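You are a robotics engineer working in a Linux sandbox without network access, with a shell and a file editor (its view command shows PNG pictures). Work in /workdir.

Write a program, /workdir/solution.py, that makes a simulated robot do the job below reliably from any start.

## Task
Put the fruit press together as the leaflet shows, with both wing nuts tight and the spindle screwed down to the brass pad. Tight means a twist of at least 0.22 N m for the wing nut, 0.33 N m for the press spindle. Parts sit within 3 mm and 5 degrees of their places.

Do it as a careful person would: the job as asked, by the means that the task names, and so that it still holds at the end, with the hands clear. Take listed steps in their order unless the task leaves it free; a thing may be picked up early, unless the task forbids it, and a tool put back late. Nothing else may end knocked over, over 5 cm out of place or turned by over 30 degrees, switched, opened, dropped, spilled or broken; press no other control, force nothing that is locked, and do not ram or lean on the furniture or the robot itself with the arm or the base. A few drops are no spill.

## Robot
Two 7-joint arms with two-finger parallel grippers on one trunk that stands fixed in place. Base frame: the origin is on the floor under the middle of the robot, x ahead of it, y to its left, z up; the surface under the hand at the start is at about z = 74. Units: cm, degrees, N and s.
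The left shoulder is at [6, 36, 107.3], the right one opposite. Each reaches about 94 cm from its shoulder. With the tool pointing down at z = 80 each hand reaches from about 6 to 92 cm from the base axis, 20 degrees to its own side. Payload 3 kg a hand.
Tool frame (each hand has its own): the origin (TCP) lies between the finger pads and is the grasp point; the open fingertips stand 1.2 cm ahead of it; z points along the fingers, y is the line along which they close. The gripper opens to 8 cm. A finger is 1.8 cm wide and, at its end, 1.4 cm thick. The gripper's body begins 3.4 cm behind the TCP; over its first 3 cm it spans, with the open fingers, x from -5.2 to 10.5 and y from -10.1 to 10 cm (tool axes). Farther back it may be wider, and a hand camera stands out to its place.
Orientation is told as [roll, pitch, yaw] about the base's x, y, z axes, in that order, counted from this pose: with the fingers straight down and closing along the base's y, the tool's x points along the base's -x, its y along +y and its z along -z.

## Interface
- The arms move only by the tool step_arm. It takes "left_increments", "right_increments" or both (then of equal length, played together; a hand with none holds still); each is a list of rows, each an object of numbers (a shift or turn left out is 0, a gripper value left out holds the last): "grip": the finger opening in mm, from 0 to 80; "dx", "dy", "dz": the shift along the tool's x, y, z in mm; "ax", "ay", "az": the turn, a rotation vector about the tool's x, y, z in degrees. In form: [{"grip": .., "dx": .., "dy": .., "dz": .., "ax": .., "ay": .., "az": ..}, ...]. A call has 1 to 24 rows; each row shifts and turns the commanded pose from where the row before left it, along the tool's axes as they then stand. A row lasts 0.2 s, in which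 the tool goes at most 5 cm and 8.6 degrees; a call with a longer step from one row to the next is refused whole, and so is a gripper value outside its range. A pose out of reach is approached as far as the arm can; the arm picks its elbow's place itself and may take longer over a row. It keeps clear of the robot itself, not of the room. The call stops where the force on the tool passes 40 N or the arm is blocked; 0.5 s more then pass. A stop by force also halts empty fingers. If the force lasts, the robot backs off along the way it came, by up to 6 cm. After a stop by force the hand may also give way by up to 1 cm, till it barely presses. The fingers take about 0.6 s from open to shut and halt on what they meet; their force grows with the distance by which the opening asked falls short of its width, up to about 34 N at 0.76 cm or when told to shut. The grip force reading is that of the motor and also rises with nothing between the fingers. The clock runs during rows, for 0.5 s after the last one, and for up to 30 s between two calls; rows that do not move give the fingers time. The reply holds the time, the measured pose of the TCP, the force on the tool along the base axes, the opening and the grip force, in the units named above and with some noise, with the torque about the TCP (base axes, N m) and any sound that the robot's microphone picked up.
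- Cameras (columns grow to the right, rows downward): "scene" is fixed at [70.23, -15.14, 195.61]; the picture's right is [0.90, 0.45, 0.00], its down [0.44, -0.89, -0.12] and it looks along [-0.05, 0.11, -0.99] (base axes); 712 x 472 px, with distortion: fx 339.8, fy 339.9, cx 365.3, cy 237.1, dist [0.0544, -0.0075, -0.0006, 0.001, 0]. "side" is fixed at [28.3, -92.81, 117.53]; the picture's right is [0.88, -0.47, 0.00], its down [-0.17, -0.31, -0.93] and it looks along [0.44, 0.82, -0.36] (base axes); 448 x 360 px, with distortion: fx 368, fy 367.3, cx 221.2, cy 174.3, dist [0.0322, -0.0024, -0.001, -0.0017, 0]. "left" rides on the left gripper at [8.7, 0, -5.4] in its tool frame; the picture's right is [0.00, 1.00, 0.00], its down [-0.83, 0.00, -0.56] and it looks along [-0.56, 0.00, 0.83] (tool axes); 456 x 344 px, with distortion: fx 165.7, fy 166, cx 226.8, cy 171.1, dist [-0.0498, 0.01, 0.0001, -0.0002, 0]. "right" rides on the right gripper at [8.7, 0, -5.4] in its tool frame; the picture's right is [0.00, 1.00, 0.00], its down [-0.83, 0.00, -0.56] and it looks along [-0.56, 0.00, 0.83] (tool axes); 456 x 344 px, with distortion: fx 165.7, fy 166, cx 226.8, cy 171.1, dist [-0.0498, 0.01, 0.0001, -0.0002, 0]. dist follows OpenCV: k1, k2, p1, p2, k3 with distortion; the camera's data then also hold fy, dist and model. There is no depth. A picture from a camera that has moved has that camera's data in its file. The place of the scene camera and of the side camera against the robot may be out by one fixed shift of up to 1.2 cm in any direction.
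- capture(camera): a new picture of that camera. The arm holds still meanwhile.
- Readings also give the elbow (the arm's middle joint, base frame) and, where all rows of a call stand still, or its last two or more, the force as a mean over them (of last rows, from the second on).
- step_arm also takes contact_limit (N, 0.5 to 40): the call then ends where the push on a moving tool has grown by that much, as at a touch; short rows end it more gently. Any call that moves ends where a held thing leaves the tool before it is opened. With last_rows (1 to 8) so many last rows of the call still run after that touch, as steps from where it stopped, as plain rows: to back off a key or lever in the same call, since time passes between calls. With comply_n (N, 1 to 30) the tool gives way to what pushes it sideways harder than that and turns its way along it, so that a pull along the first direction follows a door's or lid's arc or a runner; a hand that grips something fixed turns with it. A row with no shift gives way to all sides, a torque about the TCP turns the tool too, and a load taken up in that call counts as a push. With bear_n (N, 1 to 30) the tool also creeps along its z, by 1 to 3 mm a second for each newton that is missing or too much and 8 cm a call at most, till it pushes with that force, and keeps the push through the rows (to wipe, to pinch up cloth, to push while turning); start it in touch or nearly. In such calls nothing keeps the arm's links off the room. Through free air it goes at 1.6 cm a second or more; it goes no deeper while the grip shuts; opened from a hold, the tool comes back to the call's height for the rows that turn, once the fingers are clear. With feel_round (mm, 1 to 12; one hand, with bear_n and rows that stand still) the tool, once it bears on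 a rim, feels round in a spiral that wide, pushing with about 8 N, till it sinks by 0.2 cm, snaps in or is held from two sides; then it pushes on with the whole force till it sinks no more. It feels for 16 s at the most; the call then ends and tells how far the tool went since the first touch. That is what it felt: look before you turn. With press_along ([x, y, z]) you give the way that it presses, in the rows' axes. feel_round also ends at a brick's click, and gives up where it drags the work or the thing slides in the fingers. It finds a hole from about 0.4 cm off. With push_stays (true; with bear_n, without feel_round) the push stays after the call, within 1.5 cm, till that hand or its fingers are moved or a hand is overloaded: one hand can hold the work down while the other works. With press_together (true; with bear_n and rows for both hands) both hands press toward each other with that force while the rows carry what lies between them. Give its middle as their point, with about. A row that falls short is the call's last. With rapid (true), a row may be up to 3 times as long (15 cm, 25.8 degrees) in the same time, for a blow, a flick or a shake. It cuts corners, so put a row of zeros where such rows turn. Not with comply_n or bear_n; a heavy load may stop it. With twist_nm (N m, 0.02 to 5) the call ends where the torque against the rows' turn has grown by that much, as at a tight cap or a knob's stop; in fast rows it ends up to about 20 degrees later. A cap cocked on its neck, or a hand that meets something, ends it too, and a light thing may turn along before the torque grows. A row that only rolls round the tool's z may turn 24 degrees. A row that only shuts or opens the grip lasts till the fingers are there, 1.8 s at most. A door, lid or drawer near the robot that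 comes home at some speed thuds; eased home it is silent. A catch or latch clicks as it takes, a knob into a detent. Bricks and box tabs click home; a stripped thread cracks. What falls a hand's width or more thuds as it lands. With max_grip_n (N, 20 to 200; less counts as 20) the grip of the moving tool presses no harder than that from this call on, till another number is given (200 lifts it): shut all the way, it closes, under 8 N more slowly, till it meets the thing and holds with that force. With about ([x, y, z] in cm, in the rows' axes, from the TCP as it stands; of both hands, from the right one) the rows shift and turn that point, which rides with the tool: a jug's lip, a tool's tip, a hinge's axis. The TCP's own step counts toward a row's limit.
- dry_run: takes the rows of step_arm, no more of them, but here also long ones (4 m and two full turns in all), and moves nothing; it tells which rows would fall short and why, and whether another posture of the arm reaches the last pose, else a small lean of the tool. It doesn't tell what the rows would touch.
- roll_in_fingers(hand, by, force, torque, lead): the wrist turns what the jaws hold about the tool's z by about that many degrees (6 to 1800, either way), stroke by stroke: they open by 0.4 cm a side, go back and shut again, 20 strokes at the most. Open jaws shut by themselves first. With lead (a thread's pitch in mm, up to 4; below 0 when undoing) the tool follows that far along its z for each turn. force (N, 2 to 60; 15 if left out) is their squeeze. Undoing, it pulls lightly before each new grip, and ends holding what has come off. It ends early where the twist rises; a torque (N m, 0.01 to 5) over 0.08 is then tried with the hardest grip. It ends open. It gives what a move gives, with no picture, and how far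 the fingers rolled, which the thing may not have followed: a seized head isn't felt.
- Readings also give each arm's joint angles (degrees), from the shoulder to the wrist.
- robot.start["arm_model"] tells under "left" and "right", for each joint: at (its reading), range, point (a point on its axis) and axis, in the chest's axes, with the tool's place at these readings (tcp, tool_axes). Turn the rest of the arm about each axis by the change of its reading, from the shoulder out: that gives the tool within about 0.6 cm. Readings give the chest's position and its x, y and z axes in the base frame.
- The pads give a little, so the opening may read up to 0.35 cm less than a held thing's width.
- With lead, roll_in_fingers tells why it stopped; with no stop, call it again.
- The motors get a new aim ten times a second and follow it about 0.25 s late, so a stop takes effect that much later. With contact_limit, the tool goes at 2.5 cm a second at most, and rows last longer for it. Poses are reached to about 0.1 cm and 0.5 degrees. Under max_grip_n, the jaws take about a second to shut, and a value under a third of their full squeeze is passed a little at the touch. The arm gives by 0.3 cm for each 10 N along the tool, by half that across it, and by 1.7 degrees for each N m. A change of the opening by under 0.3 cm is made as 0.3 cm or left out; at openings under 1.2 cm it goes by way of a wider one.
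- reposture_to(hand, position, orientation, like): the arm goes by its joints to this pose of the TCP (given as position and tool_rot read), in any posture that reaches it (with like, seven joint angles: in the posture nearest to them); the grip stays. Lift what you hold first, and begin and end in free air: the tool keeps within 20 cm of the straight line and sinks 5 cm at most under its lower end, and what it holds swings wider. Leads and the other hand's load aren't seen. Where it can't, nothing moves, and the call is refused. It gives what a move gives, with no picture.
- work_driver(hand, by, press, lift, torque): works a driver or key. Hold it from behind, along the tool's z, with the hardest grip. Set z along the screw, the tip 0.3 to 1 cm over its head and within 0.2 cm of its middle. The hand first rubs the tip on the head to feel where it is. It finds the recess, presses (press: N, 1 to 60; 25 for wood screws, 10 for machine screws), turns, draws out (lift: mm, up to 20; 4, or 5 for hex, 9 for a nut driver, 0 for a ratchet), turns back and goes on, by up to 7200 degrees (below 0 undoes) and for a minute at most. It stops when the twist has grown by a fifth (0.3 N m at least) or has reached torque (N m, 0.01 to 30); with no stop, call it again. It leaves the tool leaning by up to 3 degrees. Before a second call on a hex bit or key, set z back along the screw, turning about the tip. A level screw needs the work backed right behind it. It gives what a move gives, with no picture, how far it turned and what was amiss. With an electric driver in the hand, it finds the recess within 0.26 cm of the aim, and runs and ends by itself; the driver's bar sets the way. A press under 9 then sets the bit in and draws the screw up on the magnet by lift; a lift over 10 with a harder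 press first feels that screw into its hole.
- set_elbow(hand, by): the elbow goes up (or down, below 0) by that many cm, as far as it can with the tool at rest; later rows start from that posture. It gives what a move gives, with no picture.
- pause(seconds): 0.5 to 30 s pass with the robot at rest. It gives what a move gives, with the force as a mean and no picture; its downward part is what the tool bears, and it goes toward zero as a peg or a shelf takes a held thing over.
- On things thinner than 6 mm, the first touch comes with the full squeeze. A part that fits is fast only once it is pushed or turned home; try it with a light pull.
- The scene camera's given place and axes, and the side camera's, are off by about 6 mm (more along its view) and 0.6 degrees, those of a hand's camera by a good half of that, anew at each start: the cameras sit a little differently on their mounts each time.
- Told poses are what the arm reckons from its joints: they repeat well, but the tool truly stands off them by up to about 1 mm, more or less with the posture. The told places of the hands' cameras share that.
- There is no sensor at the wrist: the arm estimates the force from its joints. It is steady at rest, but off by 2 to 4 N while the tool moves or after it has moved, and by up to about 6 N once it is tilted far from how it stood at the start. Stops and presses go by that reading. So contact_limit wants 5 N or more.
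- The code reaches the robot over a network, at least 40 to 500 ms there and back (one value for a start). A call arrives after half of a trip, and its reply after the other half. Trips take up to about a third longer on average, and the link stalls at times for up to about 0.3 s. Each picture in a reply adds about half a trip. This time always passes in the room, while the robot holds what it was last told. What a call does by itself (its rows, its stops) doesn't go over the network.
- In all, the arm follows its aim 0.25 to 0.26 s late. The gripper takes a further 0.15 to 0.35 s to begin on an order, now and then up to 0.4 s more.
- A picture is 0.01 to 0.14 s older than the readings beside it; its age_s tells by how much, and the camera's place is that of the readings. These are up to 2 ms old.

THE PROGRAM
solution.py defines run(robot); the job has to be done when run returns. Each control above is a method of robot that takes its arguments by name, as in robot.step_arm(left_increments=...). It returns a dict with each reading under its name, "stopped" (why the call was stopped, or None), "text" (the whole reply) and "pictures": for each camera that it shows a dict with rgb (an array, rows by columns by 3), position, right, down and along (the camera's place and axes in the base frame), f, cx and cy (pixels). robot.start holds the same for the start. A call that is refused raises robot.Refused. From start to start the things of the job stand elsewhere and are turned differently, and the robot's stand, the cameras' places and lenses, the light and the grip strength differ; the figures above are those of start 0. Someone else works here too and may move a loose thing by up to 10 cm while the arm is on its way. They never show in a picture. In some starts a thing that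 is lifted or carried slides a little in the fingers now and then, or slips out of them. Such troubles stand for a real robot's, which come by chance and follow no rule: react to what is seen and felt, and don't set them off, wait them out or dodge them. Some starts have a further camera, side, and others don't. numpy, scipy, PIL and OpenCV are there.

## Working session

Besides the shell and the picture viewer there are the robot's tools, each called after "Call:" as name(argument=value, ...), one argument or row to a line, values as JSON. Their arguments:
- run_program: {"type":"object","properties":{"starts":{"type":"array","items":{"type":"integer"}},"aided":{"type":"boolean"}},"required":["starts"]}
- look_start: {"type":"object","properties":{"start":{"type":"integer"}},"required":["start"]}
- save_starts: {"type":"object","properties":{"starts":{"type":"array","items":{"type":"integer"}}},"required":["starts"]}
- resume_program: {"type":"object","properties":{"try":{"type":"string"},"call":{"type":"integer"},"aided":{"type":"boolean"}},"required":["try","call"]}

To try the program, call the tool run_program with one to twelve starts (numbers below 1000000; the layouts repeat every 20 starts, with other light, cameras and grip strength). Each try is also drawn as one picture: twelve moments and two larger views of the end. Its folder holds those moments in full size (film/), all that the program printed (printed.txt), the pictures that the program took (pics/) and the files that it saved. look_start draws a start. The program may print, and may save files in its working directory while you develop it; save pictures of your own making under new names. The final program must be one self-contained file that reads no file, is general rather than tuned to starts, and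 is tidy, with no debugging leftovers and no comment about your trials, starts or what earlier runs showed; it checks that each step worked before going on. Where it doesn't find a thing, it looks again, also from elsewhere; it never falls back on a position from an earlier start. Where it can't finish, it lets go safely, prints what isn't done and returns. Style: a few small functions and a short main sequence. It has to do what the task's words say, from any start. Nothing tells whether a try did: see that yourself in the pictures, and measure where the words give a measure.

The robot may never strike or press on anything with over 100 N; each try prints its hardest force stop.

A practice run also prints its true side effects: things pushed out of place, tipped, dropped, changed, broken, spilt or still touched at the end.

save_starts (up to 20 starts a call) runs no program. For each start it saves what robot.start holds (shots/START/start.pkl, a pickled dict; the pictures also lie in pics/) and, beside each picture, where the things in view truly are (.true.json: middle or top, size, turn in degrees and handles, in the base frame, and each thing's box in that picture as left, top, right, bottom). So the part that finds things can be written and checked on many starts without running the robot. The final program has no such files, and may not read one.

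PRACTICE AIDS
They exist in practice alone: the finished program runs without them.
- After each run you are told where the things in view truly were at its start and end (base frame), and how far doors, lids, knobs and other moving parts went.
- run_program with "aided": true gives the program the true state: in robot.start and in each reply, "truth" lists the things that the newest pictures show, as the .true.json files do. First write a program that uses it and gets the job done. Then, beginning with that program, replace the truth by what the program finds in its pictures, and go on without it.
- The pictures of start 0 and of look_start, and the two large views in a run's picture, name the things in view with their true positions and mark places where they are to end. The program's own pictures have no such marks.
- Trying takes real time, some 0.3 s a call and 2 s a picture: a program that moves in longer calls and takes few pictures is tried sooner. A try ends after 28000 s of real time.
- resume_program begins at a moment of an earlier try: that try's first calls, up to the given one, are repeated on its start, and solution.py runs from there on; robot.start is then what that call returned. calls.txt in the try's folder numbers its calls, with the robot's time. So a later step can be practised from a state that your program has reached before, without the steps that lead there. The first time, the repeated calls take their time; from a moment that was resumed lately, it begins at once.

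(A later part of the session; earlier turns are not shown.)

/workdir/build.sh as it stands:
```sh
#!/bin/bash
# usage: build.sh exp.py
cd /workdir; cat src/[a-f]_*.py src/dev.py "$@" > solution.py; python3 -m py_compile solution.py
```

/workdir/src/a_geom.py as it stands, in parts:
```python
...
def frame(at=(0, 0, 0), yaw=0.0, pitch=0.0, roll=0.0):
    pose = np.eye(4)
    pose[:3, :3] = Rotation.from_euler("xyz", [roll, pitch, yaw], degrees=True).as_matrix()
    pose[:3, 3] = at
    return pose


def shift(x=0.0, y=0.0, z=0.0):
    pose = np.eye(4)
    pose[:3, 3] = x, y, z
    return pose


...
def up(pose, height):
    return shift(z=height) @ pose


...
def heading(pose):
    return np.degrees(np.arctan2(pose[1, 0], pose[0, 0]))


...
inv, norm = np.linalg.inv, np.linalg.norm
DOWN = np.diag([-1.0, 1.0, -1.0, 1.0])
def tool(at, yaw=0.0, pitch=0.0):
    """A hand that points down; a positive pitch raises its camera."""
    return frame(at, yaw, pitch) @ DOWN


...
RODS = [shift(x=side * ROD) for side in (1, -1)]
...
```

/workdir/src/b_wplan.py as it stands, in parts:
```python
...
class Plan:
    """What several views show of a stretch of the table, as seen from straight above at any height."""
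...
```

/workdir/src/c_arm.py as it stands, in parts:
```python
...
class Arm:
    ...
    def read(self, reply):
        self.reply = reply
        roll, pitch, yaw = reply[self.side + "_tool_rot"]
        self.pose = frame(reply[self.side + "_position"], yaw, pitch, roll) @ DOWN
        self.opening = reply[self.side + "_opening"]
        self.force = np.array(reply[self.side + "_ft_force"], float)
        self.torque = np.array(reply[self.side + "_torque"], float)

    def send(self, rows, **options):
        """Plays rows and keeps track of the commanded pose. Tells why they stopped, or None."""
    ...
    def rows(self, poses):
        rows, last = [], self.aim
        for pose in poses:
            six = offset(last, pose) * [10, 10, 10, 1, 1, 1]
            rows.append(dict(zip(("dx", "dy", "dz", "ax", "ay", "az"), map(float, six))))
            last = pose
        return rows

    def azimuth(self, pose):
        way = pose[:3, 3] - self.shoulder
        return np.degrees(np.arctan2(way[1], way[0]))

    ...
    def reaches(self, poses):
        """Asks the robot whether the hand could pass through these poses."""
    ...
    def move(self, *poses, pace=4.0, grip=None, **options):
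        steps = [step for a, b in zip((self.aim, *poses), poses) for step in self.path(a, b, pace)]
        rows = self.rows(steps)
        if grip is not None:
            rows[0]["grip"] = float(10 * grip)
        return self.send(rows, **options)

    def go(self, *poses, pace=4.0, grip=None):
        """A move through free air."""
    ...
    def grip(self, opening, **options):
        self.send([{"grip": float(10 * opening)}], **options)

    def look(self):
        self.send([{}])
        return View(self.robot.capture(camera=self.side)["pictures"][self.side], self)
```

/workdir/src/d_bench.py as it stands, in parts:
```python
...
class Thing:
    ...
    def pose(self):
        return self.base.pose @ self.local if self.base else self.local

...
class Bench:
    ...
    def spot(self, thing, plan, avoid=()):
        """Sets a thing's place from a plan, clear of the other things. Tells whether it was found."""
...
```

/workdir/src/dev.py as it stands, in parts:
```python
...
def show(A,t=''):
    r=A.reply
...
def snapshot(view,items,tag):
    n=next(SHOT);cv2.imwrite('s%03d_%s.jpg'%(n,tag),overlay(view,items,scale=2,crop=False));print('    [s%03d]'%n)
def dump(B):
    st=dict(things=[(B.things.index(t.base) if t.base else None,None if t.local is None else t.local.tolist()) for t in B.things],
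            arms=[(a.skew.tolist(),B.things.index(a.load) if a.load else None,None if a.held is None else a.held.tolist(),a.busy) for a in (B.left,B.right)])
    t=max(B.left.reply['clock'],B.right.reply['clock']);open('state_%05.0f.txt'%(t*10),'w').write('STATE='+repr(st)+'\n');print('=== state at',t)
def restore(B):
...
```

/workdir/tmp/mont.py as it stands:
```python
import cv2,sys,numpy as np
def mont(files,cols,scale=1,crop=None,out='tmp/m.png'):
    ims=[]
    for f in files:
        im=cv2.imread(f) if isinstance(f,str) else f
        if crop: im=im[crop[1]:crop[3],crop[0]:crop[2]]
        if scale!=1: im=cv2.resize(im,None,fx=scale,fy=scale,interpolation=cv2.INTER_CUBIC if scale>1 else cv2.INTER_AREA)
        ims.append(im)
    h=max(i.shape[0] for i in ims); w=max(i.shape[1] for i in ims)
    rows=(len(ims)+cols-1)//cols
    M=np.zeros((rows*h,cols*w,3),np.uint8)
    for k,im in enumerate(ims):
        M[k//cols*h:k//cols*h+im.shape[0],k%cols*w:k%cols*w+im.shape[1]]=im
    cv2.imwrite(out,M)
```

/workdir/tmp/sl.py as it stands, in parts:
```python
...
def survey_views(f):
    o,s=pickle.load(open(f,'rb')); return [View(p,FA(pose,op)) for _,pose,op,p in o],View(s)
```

```bash
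cd /workdir && cat src/e_hands.py src/dev.py; for f in tmp/m9.py tmp/m10.py; do echo "--- $f"; cat $f; done
```

```text
# ---------------------------------------------------------------- taking and placing

FIRM, SLID = (0.1, 0.05, 0.04, 0.2, 0.25, 0.3), (0.6, 0.08, 0.6, 0.5, 8, 0.5)


def crowding(bench, arm, hand, opening, but, own):
    """A cost for a hand's pose: how near it comes to other things, and to the ends of its reach."""
    obstacles = [(shape, pose) for shape, pose in bench.others(*but) if apart(pose, hand) < 42]
    palm = np.r_[gaps([(PALM, hand)], obstacles + [own]), min(1.5, carry(hand, PALM.skin)[:, 2].min() - TABLE)]
    tips = np.r_[gaps([(fingers(opening), hand)], obstacles, 1.0), gaps([(fingers(opening), hand)], [own], 0.2) * 5]
    if min(palm.min() - 0.2, tips.min() - 0.1) < 0:
        return np.inf
    return ((1.5 - palm) ** 2).sum() + ((1.0 - tips) ** 2).sum()


def strain(arm, hand, rise):
    stretch, twist = max(arm.stretch(hand), arm.stretch(up(hand, rise))), abs(arm.twist(hand))
    if stretch > -0.6 or twist > 155:
        return np.inf
    return 0.03 * max(0, stretch + 5) ** 2 + 0.001 * twist + 0.02 * max(0, twist - 135)


def choose(bench, arm, thing, grasps, opening, seats, release):
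    """The best of the (cost, grasp) pairs and of the seats: clear of other things, and in reach at both ends."""
    bench.call(arm)
    ranked, done, refusals = [], itertools.count(), 0
    for cost, grasp in grasps:
        cost += strain(arm, thing.pose @ grasp, 12)
        ranked += [(cost + strain(arm, seat @ grasp, 16), next(done), 0, grasp, seat) for seat in seats]
    ranked = sorted(entry for entry in ranked if entry[0] < np.inf)
    at_source = {}
    while ranked and ranked[0][0] < np.inf and refusals < 60:
        cost, number, stage, grasp, seat = heapq.heappop(ranked)
        if stage == 0:
            if id(grasp) not in at_source:
                at_source[id(grasp)] = crowding(bench, arm, thing.pose @ grasp, opening, [thing], (thing.shape, thing.pose))
            heapq.heappush(ranked, (cost + at_source[id(grasp)], number, 1, grasp, seat))
        elif stage == 1:
            cost += crowding(bench, arm, seat @ grasp, release, [thing], (thing.shape, seat))
            heapq.heappush(ranked, (cost, number, 2, grasp, seat))
        elif arm.reaches([up(thing.pose @ grasp, 12), thing.pose @ grasp, up(seat @ grasp, 16), seat @ grasp]):
            print("choose", thing.name, round(cost, 2), six(thing.pose @ grasp @ DOWN), six(seat @ grasp @ DOWN))  # dev
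            return grasp, seat
        else:
            refusals += 1
    raise Setback(f"no way to take the {thing.name} to its place")


def sight(bench, thing, views, reach=5, load=None):
    """Corrects the place of a thing that stands free, with all that it carries. Tells how far off it was."""
    but = [thing, *bench.riders(thing)]
    guess = up(thing.pose, thing.height - thing.pose[2, 3])
    pose, support = fit(bench.whole(thing), guess, views, (1.5, 1.5, 0.04, 0, 0, 10 * bool(thing.period)), reach,
                        bench.near(thing.pose, *but) + ([load] if load else []))
    print("  sight", thing.name, offset(thing.pose, pose), round(support, 2))  # dev
    if support < 0.5:
        snapshot(views[0], [(bench.whole(thing), pose)], "lost")  # dev
        raise Setback(f"the {thing.name} is not where it was")
    moved = apart(pose, thing.pose)
    thing.put(pose, thing.base)
    return moved


def take(bench, arm, thing, grasp, opening, width):
    """Looks twice on the way down, shuts the fingers on the thing and lifts it a little."""
    stand = thing.base or thing
    bench.cross(arm, up(thing.pose @ grasp, 9), grip=opening)
    for height in (9, 3):
        arm.go(up(thing.pose @ grasp, height), pace=2.5)
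        if sight(bench, stand, [arm.look()], reach=7) > 2:
            raise Setback(f"the {thing.name} has been moved")
    arm.go(up(thing.pose @ grasp, 1.8), pace=1.5)
    if arm.move(thing.pose @ grasp, pace=1, contact_limit=12):
        raise Setback(f"the fingers met something at the {thing.name}")
    arm.grip(0)
    show(arm, "  shut")  # dev
    if abs(arm.opening - width) > 0.3:
        raise Setback(f"the fingers missed the {thing.name}")
    held = inv(arm.pose) @ thing.pose
    arm.load, arm.held, thing.base, thing.local = thing, shift(y=(inv(grasp) - held)[1, 3]) @ held, None, None
    arm.go(up(arm.aim, 2.5), pace=1)


def in_hand(bench, arm, view):
    """Corrects how the load lies in the fingers."""
    firm, slid = (fit(arm.load.shape, view.hand @ arm.held, [view], spread, reach, bench.near(view.hand), pivot=view.hand)
                  for spread, reach in ((FIRM, 3), (SLID, 9)))
    pose, support = slid if slid[1] > firm[1] + 0.08 else firm
    print("  held", offset(view.hand, firm[0] @ inv(arm.held)), round(firm[1], 2), offset(view.hand, slid[0] @ inv(arm.held)), round(slid[1], 2))  # dev
    if support < 0.5:
        snapshot(view, [(arm.load.shape, pose)], "slid")  # dev
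        raise Setback(f"the {arm.load.name} does not lie in the fingers as it did")
    arm.held = inv(view.hand) @ pose
    return arm.load.shape, pose


def line_up(bench, arm, base, seat, height, watch):
    """Brings the load to that height over its seat on the base, by what the camera shows of both."""
    for _ in range(4):
        arm.go(up(base.pose @ seat, height) @ inv(arm.held), pace=2)
        view = arm.look()
        load = in_hand(bench, arm, view)
        if watch:
            sight(bench, base, [view], 4, load)
        snapshot(view, [load, (bench.whole(base), base.pose)], "up")  # dev
        miss = offset(up(base.pose @ seat, height), load[1])
        print("  miss", miss)  # dev
        if norm(miss[:2]) < 0.15 and norm(miss[3:]) < 1:
            break


def insert(bench, arm, base, seat, entries, watch=True):
    """Lowers the load to its seat, past the heights at which it meets its counterpart."""
    bench.cross(arm, up(base.pose @ seat, entries[0] + 0.5) @ inv(arm.held))
    view = arm.look()
    load = in_hand(bench, arm, view)
    if watch:
        sight(bench, base, [view], 6, load)
    for entry, next_entry in zip(entries, [*entries[1:], -1.0]):
        for aside in ASIDE:
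            line_up(bench, arm, base, seat, entry + 0.4, watch)
            goal = shift(*aside) @ base.pose @ seat
            arm.go(up(goal, entry + 0.3) @ inv(arm.held))
            if not arm.move(up(goal, entry - 0.5) @ inv(arm.held), pace=0.3, contact_limit=8):
                arm.move(up(goal, next_entry + 0.5) @ inv(arm.held), pace=0.4, contact_limit=10)
            left = (arm.pose @ arm.held - goal)[2, 3]
            show(arm, "  lowered, %.2f left" % left)  # dev
            if left < max(0.25, next_entry + 0.7):
                break
        else:
            raise Setback(f"the {arm.load.name} does not go in")


def release(bench, arm, base, seat, opening):
    thing = arm.load
    arm.grip(opening)
    arm.load, thing.base, thing.local, thing.height = None, base, seat, base.height + seat[2, 3]
    arm.go(up(arm.aim, 4), pace=1.5)
    view = arm.look()
    pose, support = fit(thing.shape, thing.pose, [view], (0.3, 0.3, 0.3, 3, 3, 3), 4, bench.near(thing.pose, thing))
    print("  stands", offset(thing.pose, pose), round(support, 2))  # dev
    snapshot(view, [(thing.shape, pose)], "stands")  # dev


ASIDE = [(0, 0), (0, 0)] + [polar(radius, angle)[:2] for radius in (0.12, 0.22) for angle in (0, 180, 90, 270)]


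def transfer(bench, arm, thing, grasps, width, base, seats, entries, play=1.6):
    grasp, seat = choose(bench, arm, thing, grasps, width + play, [base.pose @ seat for seat in seats], width + min(play, 1.2))
    seat = inv(base.pose) @ seat
    take(bench, arm, thing, grasp, width + play, width)
    insert(bench, arm, base, seat, entries)
    release(bench, arm, base, seat, width + min(play, 1.2))


def turns(pose, step):
    return [pose @ frame(yaw=yaw) for yaw in range(0, 360, step)]


def wall_grasps(radius, z):
    return [(0.015 * abs(pitch), frame(yaw=angle) @ tool((0, radius, z + 0.006 * abs(pitch)), yaw, pitch))
            for angle in range(0, 360, 15) for yaw in (0, 180) for pitch in (0, 15, 28, -15)]


def top_grasps(z, step, pitches=(0, 15, -15, 28)):
    return [(0.015 * abs(pitch), tool((0, 0, z), yaw, pitch)) for yaw in range(0, 360, step) for pitch in pitches]


def sight_rods(bench, arm, hand):
    """Corrects the pan's place by a look straight down each rod, with the hand turned as given."""
    views = []
    for rod in RODS:
        eye = carry(bench.pan.pose @ rod, (0, 0, ROD_TOP + 8.5))
        bench.travel(arm, arm.within_reach(shift(*(eye - (hand @ MOUNT)[:3, 3])) @ hand))
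        views.append(arm.look())
    guess = up(bench.pan.pose, TABLE - bench.pan.pose[2, 3])
    pose, support = fit(TIPS, guess, views, reach=6)
    print("  rods", offset(bench.pan.pose, pose), round(support, 2))  # dev
    for v in views: snapshot(v, [(TIPS, pose)], "rod")  # dev
    if support < 0.4:
        raise Setback("the rods are not where they were")
    bench.pan.put(pose)


# ---- development helpers
import pickle, time, os
np.set_printoptions(precision=2, suppress=True, linewidth=200)
LOG=[]
def six(T): return np.r_[T[:3,3],Rotation.from_matrix(T[:3,:3]).as_euler('xyz',degrees=True)]
def show(A,t=''):
    r=A.reply
    print(t,'t=%.1f'%r['clock'],six(A.pose@DOWN),'F',A.force,'T',A.torque,'open',A.opening,r[A.side+'_finger_force'],(r['stopped'] or '')[:60],
          {k:v for k,v in r.items() if not k.startswith(('left','right','chest')) and k not in('text','pictures','clock','stopped') and not k.startswith('stopped')} or '')
def overlay(view,items,scale=3,crop=True,others=()):
    im=cv2.resize(np.clip(255*(view.rgb/255)**.75,0,255).astype(np.uint8)[:,:,::-1],None,fx=scale,fy=scale,interpolation=cv2.INTER_CUBIC);al=[]
    for shape,pose in items:
        e=shape.edges(carry(inv(pose),view.camera[:3,3]));P=carry(pose,e[:,:3]);P=P[view.shows(P,others)]
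        uv=view.pixels(P);al.append(uv)
        for u,v in (uv+.5)*scale-.5: cv2.circle(im,(int(round(u)),int(round(v))),1,(0,255,0),-1)
    uv=np.vstack(al) if al else []
    if crop and len(uv):
        a=np.clip(uv.min(0)-14,0,None).astype(int)*scale;b=(uv.max(0)+14).astype(int)*scale;im=im[a[1]:b[1],a[0]:b[0]]
    return im
def save(name,view,items,**k): cv2.imwrite(name+'.png',overlay(view,items,**k))
def lit(T): return 'np.array(%s)'%np.round(T,6).tolist()
SHOT=itertools.count()
def snapshot(view,items,tag):
    n=next(SHOT);cv2.imwrite('s%03d_%s.jpg'%(n,tag),overlay(view,items,scale=2,crop=False));print('    [s%03d]'%n)
def dump(B):
    st=dict(things=[(B.things.index(t.base) if t.base else None,None if t.local is None else t.local.tolist()) for t in B.things],
            arms=[(a.skew.tolist(),B.things.index(a.load) if a.load else None,None if a.held is None else a.held.tolist(),a.busy) for a in (B.left,B.right)])
    t=max(B.left.reply['clock'],B.right.reply['clock']);open('state_%05.0f.txt'%(t*10),'w').write('STATE='+repr(st)+'\n');print('=== state at',t)
def restore(B):
    for t,(b,l) in zip(B.things,STATE['things']): t.base,t.local=None if b is None else B.things[b],None if l is None else np.array(l)
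    for t in B.things:
        if t.base:
            r=t
            while r.base: r=r.base
            t.height=round(TABLE+t.pose[2,3]-r.pose[2,3],1)
    for a,(s,l,h,b) in zip((B.left,B.right),STATE['arms']): a.skew,a.load,a.held,a.busy=np.array(s),None if l is None else B.things[l],None if h is None else np.array(h),b
--- tmp/m9.py
def stroke(arm,angle,lead,**o):
    n=int(np.ceil(abs(angle)/20))
    return arm.send([dict(az=angle/n,dz=lead*angle/360/n)]*n,**o)
def run(robot):
    B=Bench(robot);L,R=B.left,B.right;restore(B)
    nut=B.nuts[0]
    v=B.view(R,carry(nut.pose,(0,0,1.2)),13,0,30);B.spot(nut,Plan([v],nut.pose[:3,3],12));sight(B,nut,[v],4);snapshot(v,[(NUT,nut.pose)],'nut')
    rod=B.pan.pose@RODS[0]
    y0=R.azimuth(rod)+45+145
    seat=frame(carry(rod,(0,0,ROD_TOP)),y0)
    grasp=min((tool((0,0,1.5),y) for y in(0,180)),key=lambda g:abs(R.twist(nut.pose@g)))
    take(B,R,nut,grasp,3.6,1.8)
    v=R.look();snapshot(v,[(NUT,R.pose@R.held)],'held');print(offset(R.pose@R.held,fit(NUT,R.pose@R.held,[v],(.3,.1,.02,0,0,0),4)[0]),R.held[:3,3])
    hand=tool(carry(rod,(0,0,ROD_TOP+1.5)),y0);hand=hand@shift(-R.held[0,3],-R.held[1,3],0)
    B.travel(R,up(hand,.5));v=R.look();snapshot(v,[(NUT,R.pose@R.held),(POSTS,B.pan.pose)],'hover')
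    R.move(up(hand,-.6),pace=.2,contact_limit=6);show(R,'touch');print('nut bottom',(R.pose@R.held)[2,3]-TABLE)
    R.send([{}]);dump(B)
    for k in range(3):
        stroke(R,96,0,bear_n=6,twist_nm=.3);show(R,'turn')
    print(R.reply['text'])
    R.send([{},{},{}]);show(R,'still')
    R.send([dict(dz=-2.5),{},{},{}]);show(R,'pull')
    v=R.look();snapshot(v,[],'turned')
    R.send([dict(dz=2.5)])
    for k in range(12):
        R.grip(5);stroke(R,-180,0);R.grip(0);show(R,'regrip')
        s=stroke(R,180,0,bear_n=4,twist_nm=.15);show(R,'turn')
        if s: print(R.reply['text']);break
    v=R.look();snapshot(v,[],'end')
    R.send([{}]);dump(B)
--- tmp/m10.py
def twirl(arm,start,angle,pitch,step=22.5,**o):
    n=int(np.ceil(abs(angle)/step))
    poses=[start@frame((0,0,pitch*angle/360*k/n),angle*k/n) for k in range(1,n+1)]
    return arm.send(arm.rows(poses),**o)
def run(robot):
    B=Bench(robot);L,R=B.left,B.right;restore(B)
    rod=B.pan.pose@RODS[0]
    start=tool(np.r_[rod[:2,3],R.pose[2,3]],heading(R.pose@DOWN))
    R.move(up(start,-.18));show(R,'press')
    twirl(R,R.aim,280,.125,15);show(R,'turn')
    z=R.pose[2,3];R.move(up(R.aim,.55));show(R,'pull');R.move(up(R.aim,z-R.aim[2,3]));show(R,'back')
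    end=R.aim.copy()
    for k in range(20):
        start=end@frame(yaw=-180)
        R.grip(5.2);twirl(R,end,-180,0);R.grip(0);t0=R.torque[2];o=R.opening
        s=twirl(R,start,180,.125,twist_nm=.2);show(R,'%d open %.2f t0 %.2f'%(k,o,t0))
        end=up(end,-.0625)
        if s: break
    R.send([{},{}]);show(R,'rest');dump(B)
    for k in range(10):
        R.send([dict(az=2.5),{},{}]);show(R,'tight')
        if abs(R.torque[2])>.75: break
    R.grip(4);show(R,'open');R.send([dict(dz=-20)]*2)
    v=R.look();snapshot(v,[],'end')
    R.send([{}]);dump(B)
```

```bash
cd /workdir && cat runs/015_start16/printed.txt | cut -c1-260; tail -30 runs/015_start16/calls.txt | cut -c1-200
```

```text
press t=725.2 [  55.17   -5.91   93.25    0.1     0.1  -138.6 ] F [ 0.4 -2.6  5.9] T [ 0.02  0.25 -0.09] open 1.71 26.4  
turn t=729.5 [ 55.25  -5.89  93.14   0.2    0.   -58.4 ] F [0.5 3.  3.2] T [-0.31 -0.02  0.13] open 1.71 26.1  
pull t=730.3 [ 55.24  -5.89  93.14   0.2    0.   -58.4 ] F [ 4.7  5.8 -8.8] T [-0.25 -0.11  0.15] open 1.71 25.9  
back t=731.1 [ 55.25  -5.89  93.14   0.2    0.   -58.4 ] F [ 2.1  4.  -0.4] T [-0.28 -0.03  0.15] open 1.71 26.4  
0 open 1.71 t0 -0.13 t=737.8 [55.18 -5.91 93.03  0.2  -0.1  66.4 ] F [ 2.   0.8 -1. ] T [ 0.01  0.24 -0.04] open 1.71 26.4 stopped in row 3 (right hand): the torque grew by the amount 
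rest t=738.7 [55.18 -5.91 93.03  0.2  -0.1  66.4 ] F [ 2.  -0.4 -0.8] T [ 0.02  0.25 -0.05] open 1.71 26.4  
=== state at 738.7
tight t=739.9 [55.18 -5.91 93.03  0.2  -0.1  63.8 ] F [ 2.   0.2 -0.3] T [0.03 0.12 0.03] open 1.71 26.3  
tight t=741.0 [55.18 -5.91 93.03  0.2  -0.1  61.3 ] F [ 1.9 -0.3 -0.9] T [-0.03  0.26  0.05] open 1.71 26.2  
tight t=742.2 [55.15 -5.9  93.03  0.2  -0.1  59.  ] F [ 1.5  0.3 -0.1] T [-0.05  0.18 -0.09] open 1.71 26.3  
tight t=743.3 [55.15 -5.89 93.03  0.2  -0.1  56.6 ] F [ 0.5 -0.3  0. ] T [-0.07  0.12 -0.02] open 1.71 25.8  
tight t=744.5 [55.15 -5.89 93.03  0.1  -0.1  54.2 ] F [ 0.5 -0.3 -0.7] T [0.2  0.11 0.06] open 1.71 25.8  
tight t=745.6 [55.15 -5.89 93.03  0.1  -0.1  51.3 ] F [ 0.  -2.  -0.3] T [0.15 0.04 0.06] open 1.71 26.3  
tight t=746.8 [55.14 -5.89 93.03  0.1  -0.1  49.2 ] F [-0.1 -1.4 -0.6] T [-0.05 -0.06  0.  ] open 1.71 26.0  
tight t=747.9 [55.14 -5.89 93.03  0.1  -0.1  46.4 ] F [-0.3 -1.  -1.1] T [ 0.14  0.05 -0.03] open 1.71 26.1  
tight t=749.1 [55.14 -5.89 93.03  0.1  -0.1  44.2 ] F [-0.1 -0.8 -1.1] T [0.26 0.03 0.04] open 1.71 25.9  
tight t=750.2 [55.14 -5.88 93.03  0.1  -0.1  41.4 ] F [-1.1  0.  -1.1] T [ 0.01 -0.04 -0.09] open 1.71 26.3  
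open t=751.4 [55.14 -5.89 93.03  0.1  -0.1  41.4 ] F [-0.8 -0.2 -1.1] T [ 0.01 -0.04 -0.1 ] open 4.02 0.0  
    [s000]
=== state at 754.0
589 720.5 s step_arm
590 721.2 s step_arm
591 722.0 s step_arm
592 722.0 s capture
593 723.7 s step_arm
594 724.4 s step_arm
595 725.2 s step_arm
596 729.5 s step_arm
597 730.3 s step_arm
598 731.1 s step_arm
599 732.7 s step_arm
600 734.9 s step_arm
601 736.3 s step_arm
602 737.8 s step_arm
603 738.7 s step_arm
604 739.9 s step_arm
605 741.0 s step_arm
606 742.2 s step_arm
607 743.3 s step_arm
608 744.5 s step_arm
609 745.6 s step_arm
610 746.8 s step_arm
611 747.9 s step_arm
612 749.1 s step_arm
613 750.2 s step_arm
614 751.4 s step_arm
615 752.4 s step_arm
616 753.1 s step_arm
617 753.1 s capture
618 754.0 s step_arm
```

```bash
cd /workdir && cat > tmp/m10.py <<'EOF'
def twirl(arm,start,angle,pitch,step=22.5,**o):
    n=int(np.ceil(abs(angle)/step))
    poses=[start@frame((0,0,pitch*angle/360*k/n),angle*k/n) for k in range(1,n+1)]
    return arm.send(arm.rows(poses),**o)
def run(robot):
    B=Bench(robot);L,R=B.left,B.right;restore(B)
    rod=B.pan.pose@RODS[0]
    start=tool(np.r_[rod[:2,3],R.pose[2,3]],heading(R.pose@DOWN))
    R.move(up(start,-.18));show(R,'press')
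    twirl(R,R.aim,280,.125,15);show(R,'turn')
    z=R.pose[2,3];R.move(up(R.aim,.55));show(R,'pull');R.move(up(R.aim,z-R.aim[2,3]));show(R,'back')
    end=R.aim.copy()
    for k in range(22):
        start=end@frame(yaw=-180)
        R.grip(5.2);twirl(R,end,-180,0);R.grip(0);t0=R.torque[2];o=R.opening
        s=twirl(R,start,180,.125,twist_nm=.45);show(R,'%d open %.2f t0 %.2f'%(k,o,t0))
        end=up(end,-.0625)
        if s: break
    print(R.reply['text'])
    R.send([{},{}]);show(R,'rest');dump(B)
    for k in range(25):
        R.send([dict(az=2.5),{},{}]);show(R,'tight')
    R.grip(4);show(R,'open');R.send([dict(dz=-20)]*2)
    v=R.look();snapshot(v,[],'end')
    R.send([{}]);dump(B)
EOF
./build.sh runs/014_start16/state_07244.txt tmp/m10.py
```

```text
(no output)
```

Call:
resume_program(
  try="runs/014_start16",
  call=594,
)

```text
start 16: the program ran to its end; ended at 845 s after 79 calls; force stops 0; side effects: none; picture: runs/016_start16/film.png
truly, at the start (base frame, cm): press pan middle [54.5, 3.4, 82.9], turned -93.0 degrees; socket ring middle [60.3, 31.1, 75.0], turned -111.0 degrees; oak stave middle [33.5, 47.3, 79.6], turned -95.0 degrees; oak stave middle [33.1, 42.7, 79.6], turned -95.0 degrees; oak stave middle [32.7, 38.2, 79.6], turned -95.0 degrees; oak stave middle [32.2, 33.6, 79.6], turned -95.0 degrees; oak stave middle [31.8, 29.0, 79.6], turned -95.0 degrees; oak stave middle [31.4, 24.4, 79.6], turned -95.0 degrees; oak stave middle [39.5, 46.8, 79.6], turned -95.0 degrees; oak stave middle [39.1, 42.2, 79.6], turned -95.0 degrees; oak stave middle [38.6, 37.6, 79.6], turned -95.0 degrees; oak stave middle [38.2, 33.0, 79.6], turned -95.0 degrees; oak stave middle [37.8, 28.5, 79.6], turned -95.0 degrees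; oak stave middle [37.4, 23.9, 79.6], turned -95.0 degrees; top hoop middle [60.9, -18.1, 74.7], turned -177.0 degrees; beech ram middle [56.1, -42.7, 79.4], turned 171.0 degrees
truly, at the end (base frame, cm): press pan middle [54.4, 3.4, 82.9], turned -93.0 degrees; socket ring middle [55.6, 3.4, 78.0], turned -93.0 degrees; oak stave middle [57.5, 9.1, 82.4], turned -18.0 degrees; oak stave middle [61.4, 4.6, 82.4], turned -78.0 degrees; oak stave middle [59.6, -1.1, 82.4], turned -139.0 degrees; oak stave middle [53.8, -2.3, 82.4], turned 162.0 degrees; oak stave middle [49.7, 2.2, 82.4], turned -78.0 degrees; oak stave middle [51.6, 7.9, 82.4], turned -138.0 degrees; oak stave middle [60.1, 7.4, 82.4], turned -48.0 degrees; oak stave middle [61.3, 1.5, 82.4], turned -108.0 degrees; oak stave middle [56.8, -2.5, 82.4], turned 12.0 degrees; oak stave middle [51.1, -0.6, 82.4], turned -48.0 degrees; oak stave middle [49.9, 5.2, 82.4], turned -108.0 degrees; oak stave middle [54.4, 9.2, 82.4], turned -168.0 degrees; top hoop middle [55.7, 3.5, 86.9], turned -152.0 degrees; beech ram middle [55.6, 3.5, 82.4], turned 168.0 degrees
3.1 -1.8  0.1] T [ 0.02 -0.13  0.66] open 1.76 25.8  
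tight t=819.2 [ 55.14  -5.91  92.22   0.    -0.1  -41.8 ] F [-3.1 -1.9  0.4] T [0.04 0.17 0.95] open 1.78 26.3  
tight t=820.4 [ 55.14  -5.91  92.22   0.     0.   -44.2 ] F [-4.  -1.7 -1.1] T [-0.01 -0.42  0.9 ] open 1.79 26.1  
tight t=821.5 [ 55.14  -5.91  92.22   0.     0.   -46.5 ] F [-1.7 -0.5 -2.7] T [-0.14 -0.49  0.86] open 1.82 26.3  
tight t=822.7 [ 55.14  -5.91  92.22   0.     0.   -49.  ] F [ 2.1  0.5 -1.4] T [-0.03  0.05  0.78] open 1.86 26.6  
tight t=823.8 [ 55.14  -5.91  92.22   0.     0.   -51.5 ] F [-1.3 -0.6 -2.4] T [-0.01 -0.28  0.94] open 1.89 26.5  
tight t=825.0 [ 55.13  -5.91  92.22   0.     0.   -53.8 ] F [-2.1 -0.8 -0.5] T [-0.09  0.33  1.12] open 1.94 26.4  
tight t=826.1 [ 55.13  -5.91  92.22   0.     0.   -56.3 ] F [ 1.3  0.5 -2.3] T [-0.16 -0.31  1.08] open 1.98 25.8  
tight t=827.3 [ 55.13  -5.91  92.21   0.     0.   -58.7 ] F [ 2.   0.9 -2.3] T [-0.08  0.06  1.04] open 2.02 26.1  
tight t=828.4 [ 55.13  -5.91  92.21   0.     0.   -61.1 ] F [-0.8 -1.  -0.9] T [0.01 0.35 1.35] open 2.06 26.4  
tight t=829.6 [ 55.13  -5.9   92.21   0.     0.   -63.5 ] F [-2.3  0.1 -2.5] T [-0.2  -0.59  1.18] open 2.1 26.2  
tight t=830.7 [ 55.12  -5.9   92.21   0.     0.   -66.2 ] F [-2.1 -0.1 -2.1] T [-0.17 -0.59  1.27] open 2.14 26.1  
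tight t=831.9 [ 55.12  -5.9   92.21   0.     0.   -68.4 ] F [-1.1  0.2 -1.9] T [-0.19 -0.57  1.32] open 2.19 25.9  
tight t=833.0 [ 55.11  -5.9   92.21   0.     0.   -71.  ] F [-2.2 -0.8 -0.4] T [0.   0.19 1.39] open 2.22 25.6  
tight t=834.2 [ 55.12  -5.9   92.21   0.     0.   -73.3 ] F [ 0.  -0.7 -2.1] T [ 0.05 -0.24  1.3 ] open 2.27 25.9  
tight t=835.3 [ 55.12  -5.9   92.21   0.     0.   -75.8 ] F [-2.1 -1.5 -1. ] T [ 0.08 -0.13  1.44] open 2.34 25.3  
tight t=836.5 [ 55.12  -5.9   92.21   0.     0.   -78.2 ] F [ 0.4 -2.4 -2.3] T [0.25 0.36 1.53] open 2.37 26.0  
tight t=837.6 [ 55.11  -5.89  92.21   0.     0.   -80.6 ] F [-1.1 -1.6 -1.9] T [ 0.05 -0.33  1.6 ] open 2.4 26.1  
tight t=838.8 [ 55.11  -5.89  92.2    0.2    0.1  -83.  ] F [ 0.7 -0.1 -1.9] T [0.21 0.32 1.46] open 2.45 25.8  
tight t=839.9 [ 55.11  -5.88  92.2    0.4    0.2  -85.4 ] F [-1.9 -0.1 -2.7] T [-0.18 -0.16  1.6 ] open 2.5 25.9  
tight t=841.1 [ 55.11  -5.9   92.19   0.1    0.3  -88.1 ] F [-1.   0.9 -2.4] T [-0.38 -0.44  1.47] open 2.56 25.9  
open t=842.2 [ 55.15  -5.94  92.2    0.1    0.2  -90.7 ] F [ 0.   0.6 -1.7] T [-0.16  0.03  0.01] open 3.97 0.0  
    [s000]
=== state at 844.9
```

```bash
cd /workdir && cat runs/016_start16/printed.txt | cut -c1-900 | head -48; ls runs/016_start16
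```

```text
press t=725.2 [  55.17   -5.91   93.25    0.1     0.1  -138.6 ] F [ 0.4 -2.6  5.9] T [ 0.02  0.25 -0.09] open 1.71 26.4  
turn t=729.5 [ 55.25  -5.89  93.14   0.2    0.   -58.4 ] F [0.5 3.  3.2] T [-0.31 -0.02  0.13] open 1.71 26.1  
pull t=730.3 [ 55.24  -5.9   93.14   0.2    0.   -58.4 ] F [ 5.   5.9 -9. ] T [-0.25 -0.11  0.15] open 1.71 25.9  
back t=731.1 [ 55.25  -5.89  93.14   0.1    0.   -58.4 ] F [ 2.   4.1 -0.5] T [-0.29  0.    0.15] open 1.71 26.4  
0 open 1.71 t0 -0.02 t=737.9 [ 55.2   -5.84  93.     0.1    0.1  -58.4 ] F [ 4.4  2.2 -0.9] T [0.1  0.27 0.12] open 1.71 26.4  
1 open 1.71 t0 -0.16 t=746.4 [ 55.15  -5.83  92.91   0.     0.1  -58.6 ] F [-1.9  3.5 -1.7] T [0.02 0.02 0.06] open 1.71 26.2  
2 open 1.71 t0 0.05 t=753.4 [ 55.15  -5.81  92.84   0.     0.2  -59.  ] F [ 0.3  3.2 -0.5] T [ 0.    0.16 -0.02] open 1.71 25.9  
3 open 1.73 t0 -0.14 t=761.2 [ 55.15  -5.86  92.73   0.1    0.   -58.8 ] F [-2.4  1.9 -1. ] T [ 0.11 -0.04  0.1 ] open 1.73 26.0  
4 open 1.71 t0 -0.10 t=768.4 [ 55.14  -5.84  92.68  -0.1    0.1  -58.8 ] F [-0.1  6.  -0.5] T [-0.24  0.11 -0.02] open 1.71 26.2  
5 open 1.71 t0 -0.03 t=775.6 [ 55.14  -5.86  92.61  -0.1    0.1  -58.8 ] F [-0.2  1.1 -1.5] T [0.12 0.05 0.07] open 1.71 26.3  
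6 open 1.71 t0 0.05 t=782.6 [ 55.14  -5.87  92.52  -0.1    0.2  -58.8 ] F [-0.8  1.9 -0.5] T [ 0.17  0.01 -0.05] open 1.71 25.8  
7 open 1.71 t0 -0.07 t=789.4 [ 55.12  -5.86  92.4    0.     0.   -58.9 ] F [ 0.4  3.4 -0.6] T [ 0.04  0.15 -0.15] open 1.71 26.1  
8 open 1.71 t0 -0.18 t=796.8 [ 55.11  -5.86  92.31   0.1    0.   -58.9 ] F [-0.8  4.  -1.8] T [ 0.06  0.19 -0.04] open 1.71 26.6  
9 open 1.71 t0 -0.08 t=804.5 [ 55.12  -5.87  92.28  -0.1    0.1  -58.7 ] F [-2.6  3.8 -2.2] T [-0.21 -0.11 -0.04] open 1.71 26.5  
10 open 1.71 t0 0.01 t=811.3 [ 55.22  -5.96  92.2    0.1    0.1  -28.  ] F [ 0.8 -1.4 -0.8] T [ 0.03 -0.09  0.21] open 1.65 26.1 stopped in row 8 (right hand): the torque grew by the amount 
clock: 811.3
left_position: [34.0, 45.97, 105.07]
left_tool_rot: [0.0, 0.0, -0.2]
left_ft_force: [0.9, -0.5, 1.2]
left_torque: [0.03, 0.0, -0.11]
left_opening: 2.24
left_finger_force: 0.1
left_joint angles: [-83.2, -77.4, 51.5, 157.4, 49.8, 91.8, -65.9]
left_elbow: [8.89, 5.72, 119.2]
right_position: [55.22, -5.96, 92.2]
right_tool_rot: [0.1, 0.1, -28.0]
right_ft_force: [0.8, -1.4, -0.8]
right_torque: [0.03, -0.09, 0.21]
right_opening: 1.65
right_finger_force: 26.1
right_joint angles: [25.5, 16.1, 6.0, 121.0, -2.3, 42.9, 60.9]
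right_elbow: [20.6, -28.0, 135.4]
right joints allow a turn about the tool's z of: [60.0, -300.0]
chest position: [0.01, 0.02, 107.3]
chest axes: [[1.0, 0.0, 0.0], [0.0, 1.0, -0.0001], [0.0, 0.0001, 1.0]]
stopped in row 8 (right hand): the torque grew by the amount asked; the commanded pose is now the measured one
rest t=812.3 [ 55.22  -5.95  92.2    0.1   -0.   -28.  ] F [ 1.  -2.7 -1. ] T [ 0.11 -0.26  0.14] open 1.63 26.0  
=== state at 812.3
tight t=813.5 [ 55.19  -5.94  92.2    0.1    0.   -30.5 ] F [-0.4 -2.  -0.1] T [-0.01  0.22  0.11] open 1.66 25.9  
tight t=814.6 [ 55.17  -5.93  92.2    0.1   -0.1  -33.  ] F [ 0.3 -0.5 -2.1] T [ 0.   -0.12  0.15] open 1.68 26.0  
tight t=815.8 [ 55.15  -5.91  92.22   0.1   -0.1  -35.5 ] F [ 0.9 -0.3 -3.3] T [ 0.19 -0.1   0.28] open 1.7 25.2  
tight t=816.9 [ 55.14  -5.91  92.22   0.    -0.1  -37.4 ] F [-1.1 -0.6 -3. ] T [ 0.05 -0.38  0.44] open 1.73 26.2  
tight t=818.1 [ 55.14  -5.91  92.22   0.    -0.1  -39.5 ] F [-3.1 -1.8  0.1] T [ 0.02 -0.13  0.66] open 1.76 25.8  
tight t=819.2 [ 55.14  -5.91  92.22   0.    -0.1  -41.8 ] F [-3.1 -1.9  0.4] T [0.04 0.17 0.95] open 1.78 26.3  
tight t=820.4 [ 55.14  -5.91  92.22   0.     0.   -44.2 ] F [-4.  -1.7 -1.1] T [-0.01 -0.42  0.9 ] open 1.79 26.1  
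tight t=821.5 [ 55.14  -5.91  92.22   0.     0.   -46.5 ] F [-1.7 -0.5 -2.7] T [-0.14 -0.49  0.86] open 1.82 26.3  
tight t=822.7 [ 55.14  -5.91  92.22   0.     0.   -49.  ] F [ 2.1  0.5 -1.4] T [-0.03  0.05  0.78] open 1.86 26.6  
tight t=823.8 [ 55.14  -5.91  92.22   0.     0.   -51.5 ] F [-1.3 -0.6 -2.4] T [-0.01 -0.28  0.94] open 1.89 26.5  
calls.txt
film
film.png
pics
printed.txt
s000_end.jpg
solution.py
state_08123.txt
state_08449.txt
```

```bash
cd /workdir && grep -ci "crack\|sound" runs/016_start16/printed.txt; cat tmp/sl.py; cat tmp/d2.py; ls shots | head -30; ls runs
```

```text
0
import sys,pickle,glob; sys.path.insert(0,'/workdir/tmp')
exec(''.join(open(f).read() for f in sorted(glob.glob('/workdir/src/[a-f]_*.py')))+open('/workdir/src/dev.py').read())
from mont import mont
class FA:
    def __init__(s,pose,op): s.pose,s.opening,s.skew=pose,op,np.eye(4)
def survey_views(f):
    o,s=pickle.load(open(f,'rb')); return [View(p,FA(pose,op)) for _,pose,op,p in o],View(s)
exec(open('tmp/sl.py').read())
PER=dict(pan=0,ring=180,rack=180,hoop=0,ram=0,pad=0,bar=180,block=90,spindle=360)
LYING=frame((7.52,0,.59),0,-84.8)
SH=dict(pan=PAN,ring=RING,rack=RACK,hoop=HOOP,ram=RAM,pad=PAD,bar=BAR,block=BLOCK,spindle=SPINDLE,nut=NUT)
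rows=[]
for f in sorted(glob.glob(sys.argv[1]),key=lambda s:int(s.split('start')[1].split('/')[0])):
    V,S=survey_views(f);P=Plan(V,(64,0),(42,68));av=[];ims=[]
    for n in PER:
        p,s=P.best(MARKS[n],PER[n],av if n in('block',) else ());p=p@LYING if n=='spindle' else p
        av+=list(carry(p,SH[n].skin))
    for k in range(5):
        p,s=P.best(MARKS['nut'],180,av);av+=list(carry(p,rounds(.5,1.5,2.5)[:,:3]));c=p[:3,3]+[0,0,1.2]
        vs=[v for v in V if v.shows(c[None])[0]] or V
        v=min(vs,key=lambda v:norm(v.camera[:3,3]-c));u,w=v.pixels([c])[0]
        im=cv2.resize(cv2.getRectSubPix(v.rgb[:,:,::-1].astype(np.uint8).copy(),(36,36),(float(u),float(w))),(90,90))
        cv2.putText(im,'%.2f'%s,(2,12),0,.45,(0,0,255));rows.append(im)
mont(rows,15,out='tmp/a.png')
0
1
10
11
12
13
14
15
16
17
18
19
2
3
4
5
6
7
8
9
002_start16
003_start16
004_start16
005_start16
006_start16
007_start16
008_start0
008_start1
008_start10
008_start11
008_start2
008_start3
008_start4
008_start5
008_start6
008_start7
008_start8
008_start9
009_start18
009_start3
010_start16
011_start16
012_start16
013_start16
014_start16
015_start16
016_start16
```

View /workdir/start0/pics/000_scene.png

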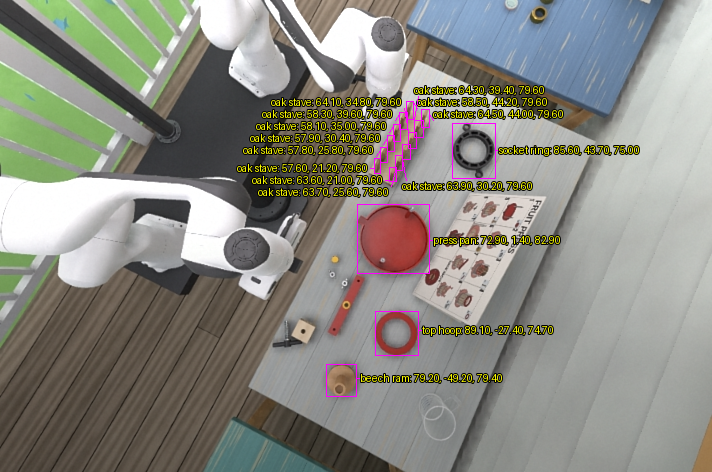

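```bash
cd /workdir && cat > tmp/d3.py <<'EOF'
exec(open('tmp/sl.py').read())
class FB(Bench):
    def __init__(s):
        global Arm
        class A:
            def __init__(s,*a): pass
        old=Arm;Arm=A;Bench.__init__(s,None);Arm=old
import io,contextlib
out={}
for f in sorted(glob.glob('runs/00[89]_start*/*.pkl'),key=lambda s:int(s.split('start')[1].split('/')[0])):
    V,S=survey_views(f);B=FB();P=Plan(V,(64,0),(44,70))
    with contextlib.redirect_stdout(io.StringIO()):
        for t in B.things[:9]: B.spot(t,P)
        ok=B.spot(B.leaflet,Plan(V,B.pan.pose[:2,3]+(30,0),(22,45)))
        for n in B.nuts: B.spot(n,P)
    g=lambda t:'none' if t.local is None else '%3.0f %3.0f %4.0f'%(*(t.pose@inv(t.rest))[:2,3],heading(t.pose@inv(t.rest)))
    print(f.split('/')[1],'|'.join(t.name[:4]+' '+g(t) for t in (B.pan,B.spindle,B.block,B.ram,B.leaflet,*B.nuts)))
    out[f]=[t.local for t in B.things]
pickle.dump(out,open('tmp/layouts.pkl','wb'))
EOF
time python3 tmp/d3.py
```

```text
008_start0 pan  74   1    0|spin  58 -46  120|bloc  60 -40    0|ram  78 -49    0|leaf  88   6    0|nut  60 -19  150|nut  65 -20   80
008_start1 pan  69   1    0|spin  59 -40 -105|bloc  50 -40    0|ram  73 -44    0|leaf  91   3    0|nut  49 -21   90|nut  45  -5   70
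008_start2 pan  52  -1    0|spin  34 -48  125|bloc  35 -40    0|ram  64 -41    0|leaf  72  -2   -5|nut  33 -32  125|nut  39 -16  140
009_start3 pan  75   0    0|spin  73 -52 -165|bloc  60 -41    0|ram  85 -45    0|leaf 101  -3    0|nut  56   7   75|nut  64 -20   90
008_start3 pan  75   0    0|spin  73 -52 -165|bloc  61 -41    0|ram  85 -45    0|leaf  85 -31  -10|nut  56   7   85|nut  64 -20  105
008_start4 pan  63   1    0|spin  52 -49  160|bloc  40 -41    0|ram  64 -39    0|leaf  80  -0    0|nut  40   0   70|nut  36   6   85
008_start5 pan  63  -5    0|spin  59 -55 -105|bloc  50 -45    0|ram  71 -43    0|leaf  90 -10    5|nut  46 -23   55|nut  50 -37   90
008_start6 pan  66  -3    0|spin  58 -57  165|bloc  51 -46    0|ram  84 -43    0|leaf  88  -9    5|nut  49 -12   70|nut  99  25  175
008_start7 pan  57   6    0|spin  44 -35  160|bloc  38 -38   75|ram  74 -41    0|leaf  77   2   10|nut  63 -29  110|nut  42 -11   90
008_start8 pan  61  -5    0|spin  52 -57 -165|bloc  50 -46    0|ram  77 -54    0|leaf  90 -15    5|nut  65 -57   55|nut  47 -29   70
008_start9 pan  69 -11    0|spin  46 -47    0|bloc  50 -51    0|ram  78 -51    0|leaf  87 -18   10|nut  51 -20   65|nut  51 -42  110
008_start10 pan  61  -5    0|spin  44 -38 -115|bloc  45 -45    0|ram  66 -55    0|leaf  82   2   10|nut  45 -24  110|nut  42 -11  100
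008_start11 pan  59  -5    0|spin  42 -56    5|bloc  45 -49   25|ram  65 -41    0|leaf  86   1    5|nut  77 -35  110|nut  38 -44   60
009_start18 pan  58   3    0|spin  62 -44  -65|bloc  50 -40    0|ram  78 -38    0|leaf  91   5    5|nut  47 -31   35|nut  46 -19   15
real	1m43.329s
user	1m42.966s
sys	0m0.764s
```

```bash
cd /workdir && tail -3 runs/016_start16/calls.txt; cat > tmp/m11.py <<'EOF'
def run(robot):
    B=Bench(robot);L,R=B.left,B.right;restore(B);R.load=None
    B.nuts[0].base,B.nuts[0].local=B.pan,RODS[0]@shift(z=16.8)
    R.go(up(R.aim,8));R.go(tool((50,-35,100),0))
    import io,contextlib
    for at in ((35,-40),(43,-45),(50,-45),(61,-41)):
      for pitch in (65,55):
        s=''
        for yaw in range(-120,241,20):
            top=tool((*at,92),yaw,0);p=tool((*at,79.4),yaw,pitch)
            with contextlib.redirect_stdout(io.StringIO()): ok=R.reaches([top,up(p,8),p])
            s+=' %4d'%yaw if ok else '    .'
        print(at,'az %4.0f'%R.azimuth(p),pitch,s)
    r=robot.dry_run(right_increments=R.rows([tool((35,-40,92),0,0),tool((35,-40,79.4),0,65)]));print(r['text'])
    print(robot.start.get('arm_model'))
EOF
./build.sh runs/016_start16/state_08449.txt tmp/m11.py
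```

```text
671 844.0 s step_arm
672 844.0 s capture
673 844.9 s step_arm
```

Call:
resume_program(
  try="runs/016_start16",
  call=673,
)

```text
start 16: the program ran to its end; ended at 858 s after 155 calls; force stops 0; side effects: none; picture: runs/017_start16/film.png
truly, at the start (base frame, cm): press pan middle [54.5, 3.4, 82.9], turned -93.0 degrees; socket ring middle [60.3, 31.1, 75.0], turned -111.0 degrees; oak stave middle [33.5, 47.3, 79.6], turned -95.0 degrees; oak stave middle [33.1, 42.7, 79.6], turned -95.0 degrees; oak stave middle [32.7, 38.2, 79.6], turned -95.0 degrees; oak stave middle [32.2, 33.6, 79.6], turned -95.0 degrees; oak stave middle [31.8, 29.0, 79.6], turned -95.0 degrees; oak stave middle [31.4, 24.4, 79.6], turned -95.0 degrees; oak stave middle [39.5, 46.8, 79.6], turned -95.0 degrees; oak stave middle [39.1, 42.2, 79.6], turned -95.0 degrees; oak stave middle [38.6, 37.6, 79.6], turned -95.0 degrees; oak stave middle [38.2, 33.0, 79.6], turned -95.0 degrees; oak stave middle [37.8, 28.5, 79.6], turned -95.0 degrees; oak stave middle [37.4, 23.9, 79.6], turned -95.0 degrees; top hoop middle [60.9, -18.1, 74.7], turned -177.0 degrees; beech ram middle [56.1, -42.7, 79.4], turned 171.0 degrees
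truly, at the end (base frame, cm): press pan middle [54.4, 3.4, 82.9], turned -93.0 degrees; socket ring middle [55.6, 3.4, 78.0], turned -93.0 degrees; oak stave middle [57.5, 9.1, 82.4], turned -18.0 degrees; oak stave middle [61.4, 4.6, 82.4], turned -78.0 degrees; oak stave middle [59.6, -1.1, 82.4], turned -139.0 degrees; oak stave middle [53.8, -2.3, 82.4], turned 162.0 degrees; oak stave middle [49.7, 2.2, 82.4], turned -78.0 degrees; oak stave middle [51.6, 7.9, 82.4], turned -138.0 degrees; oak stave middle [60.1, 7.4, 82.4], turned -48.0 degrees; oak stave middle [61.3, 1.5, 82.4], turned -108.0 degrees; oak stave middle [56.8, -2.5, 82.4], turned 12.0 degrees; oak stave middle [51.1, -0.6, 82.4], turned -48.0 degrees; oak stave middle [49.9, 5.2, 82.4], turned -108.0 degrees; oak stave middle [54.4, 9.2, 82.4], turned -168.0 degrees; top hoop middle [55.7, 3.5, 86.9], turned -152.0 degrees; beech ram middle [55.6, 3.5, 82.4], turned 168.0 degrees
(35, -40) az   -8 65  -120 -100  -80  -60  -40  -20    0   20   40   60   80  100    .    .    .    .    .    .  240
(35, -40) az   -8 55  -120 -100  -80  -60  -40  -20    0   20   40   60   80  100    .    .    .    .    .    .  240
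(43, -45) az  -14 65  -120 -100  -80  -60  -40  -20    0   20   40   60   80  100  120  140    .    .    .  220  240
(43, -45) az  -14 55  -120 -100  -80  -60  -40  -20    0   20   40   60   80  100  120  140    .    .    .  220  240
(50, -45) az  -12 65  -120 -100  -80  -60  -40  -20    0   20   40   60   80  100  120  140    .    .  200  220  240
(50, -45) az  -12 55  -120 -100  -80  -60  -40  -20    0   20   40   60   80  100  120  140    .    .  200  220  240
(61, -41) az   -5 65  -120 -100  -80  -60  -40  -20    0   20   40   60   80  100  120  140  160    .  200  220  240
(61, -41) az   -5 55  -120 -100  -80  -60  -40  -20    0   20   40   60   80  100  120  140  160  180  200  220  240
every row is in reach
{'left': {'at': [0.01, -10.17, 4.45, 128.27, 0.9, 61.86, 3.98], 'range': [[-164.0, 164.0], [-99.0, 99.0], [-164.0, 164.0], [6.0, 174.0], [-164.0, 164.0], [-33.0, 179.0], [-209.0, 119.0]], 'point': [[6.0, 36.0, 0.0], [6.0, 36.0, 0.0], [0.42, 36.0, 31.1], [8.52, 35.36, 32.56], [46.17, 32.61, 21.73], [46.17, 32.61, 21.73], [54.95, 32.0, 11.03]], 'axis': [[0.0, 0.0, -1.0], [0.0002, 1.0, 0.0], [0.1766, 0.0, -0.9843], [0.0767, 0.997, 0.0137], [-0.8798, 0.0612, 0.4714], [0.0693, 0.9976, -0.0001], [-0.0003, 0.0001, 1.0]], 'slides': [False, False, False, False, False, False, False], 'tcp': [54.96, 32.0, 1.03], 'tool_axes': [[-1.0, 0.0, -0.0003], [0.0, 1.0, -0.0001], [0.0003, -0.0001, -1.0]]}, 'right': {'at': [8.67, -0.33, 6.2, 127.45, 0.05, 52.86, 14.93], 'range': [[-164.0, 164.0], [-99.0, 99.0], [-164.0, 164.0], [6.0, 174.0], [-164.0, 164.0], [-33.0, 179.0], [-209.0, 119.0]], 'point': [[6.0, -36.0, 0.0], [6.0, -36.0, 0.0], [5.82, -36.03, 31.6], [13.79, -33.91, 31.65], [48.2, -24.79, 15.05], [48.2, -24.79, 15.05], [56.71, -22.53, 4.35]], 'axis': [[0.0, 0.0, 1.0], [-0.1508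, 0.9886, 0.0], [-0.0057, -0.0009, 1.0], [-0.2566, 0.9665, -0.0006], [0.7707, 0.2042, -0.6035], [-0.2561, 0.9666, 0.0], [0.0003, 0.0001, -1.0]], 'slides': [False, False, False, False, False, False, False], 'tcp': [56.71, -22.53, -5.65], 'tool_axes': [[-1.0, 0.0016, -0.0003], [0.0016, 1.0, 0.0001], [0.0003, 0.0001, -1.0]]}}
```

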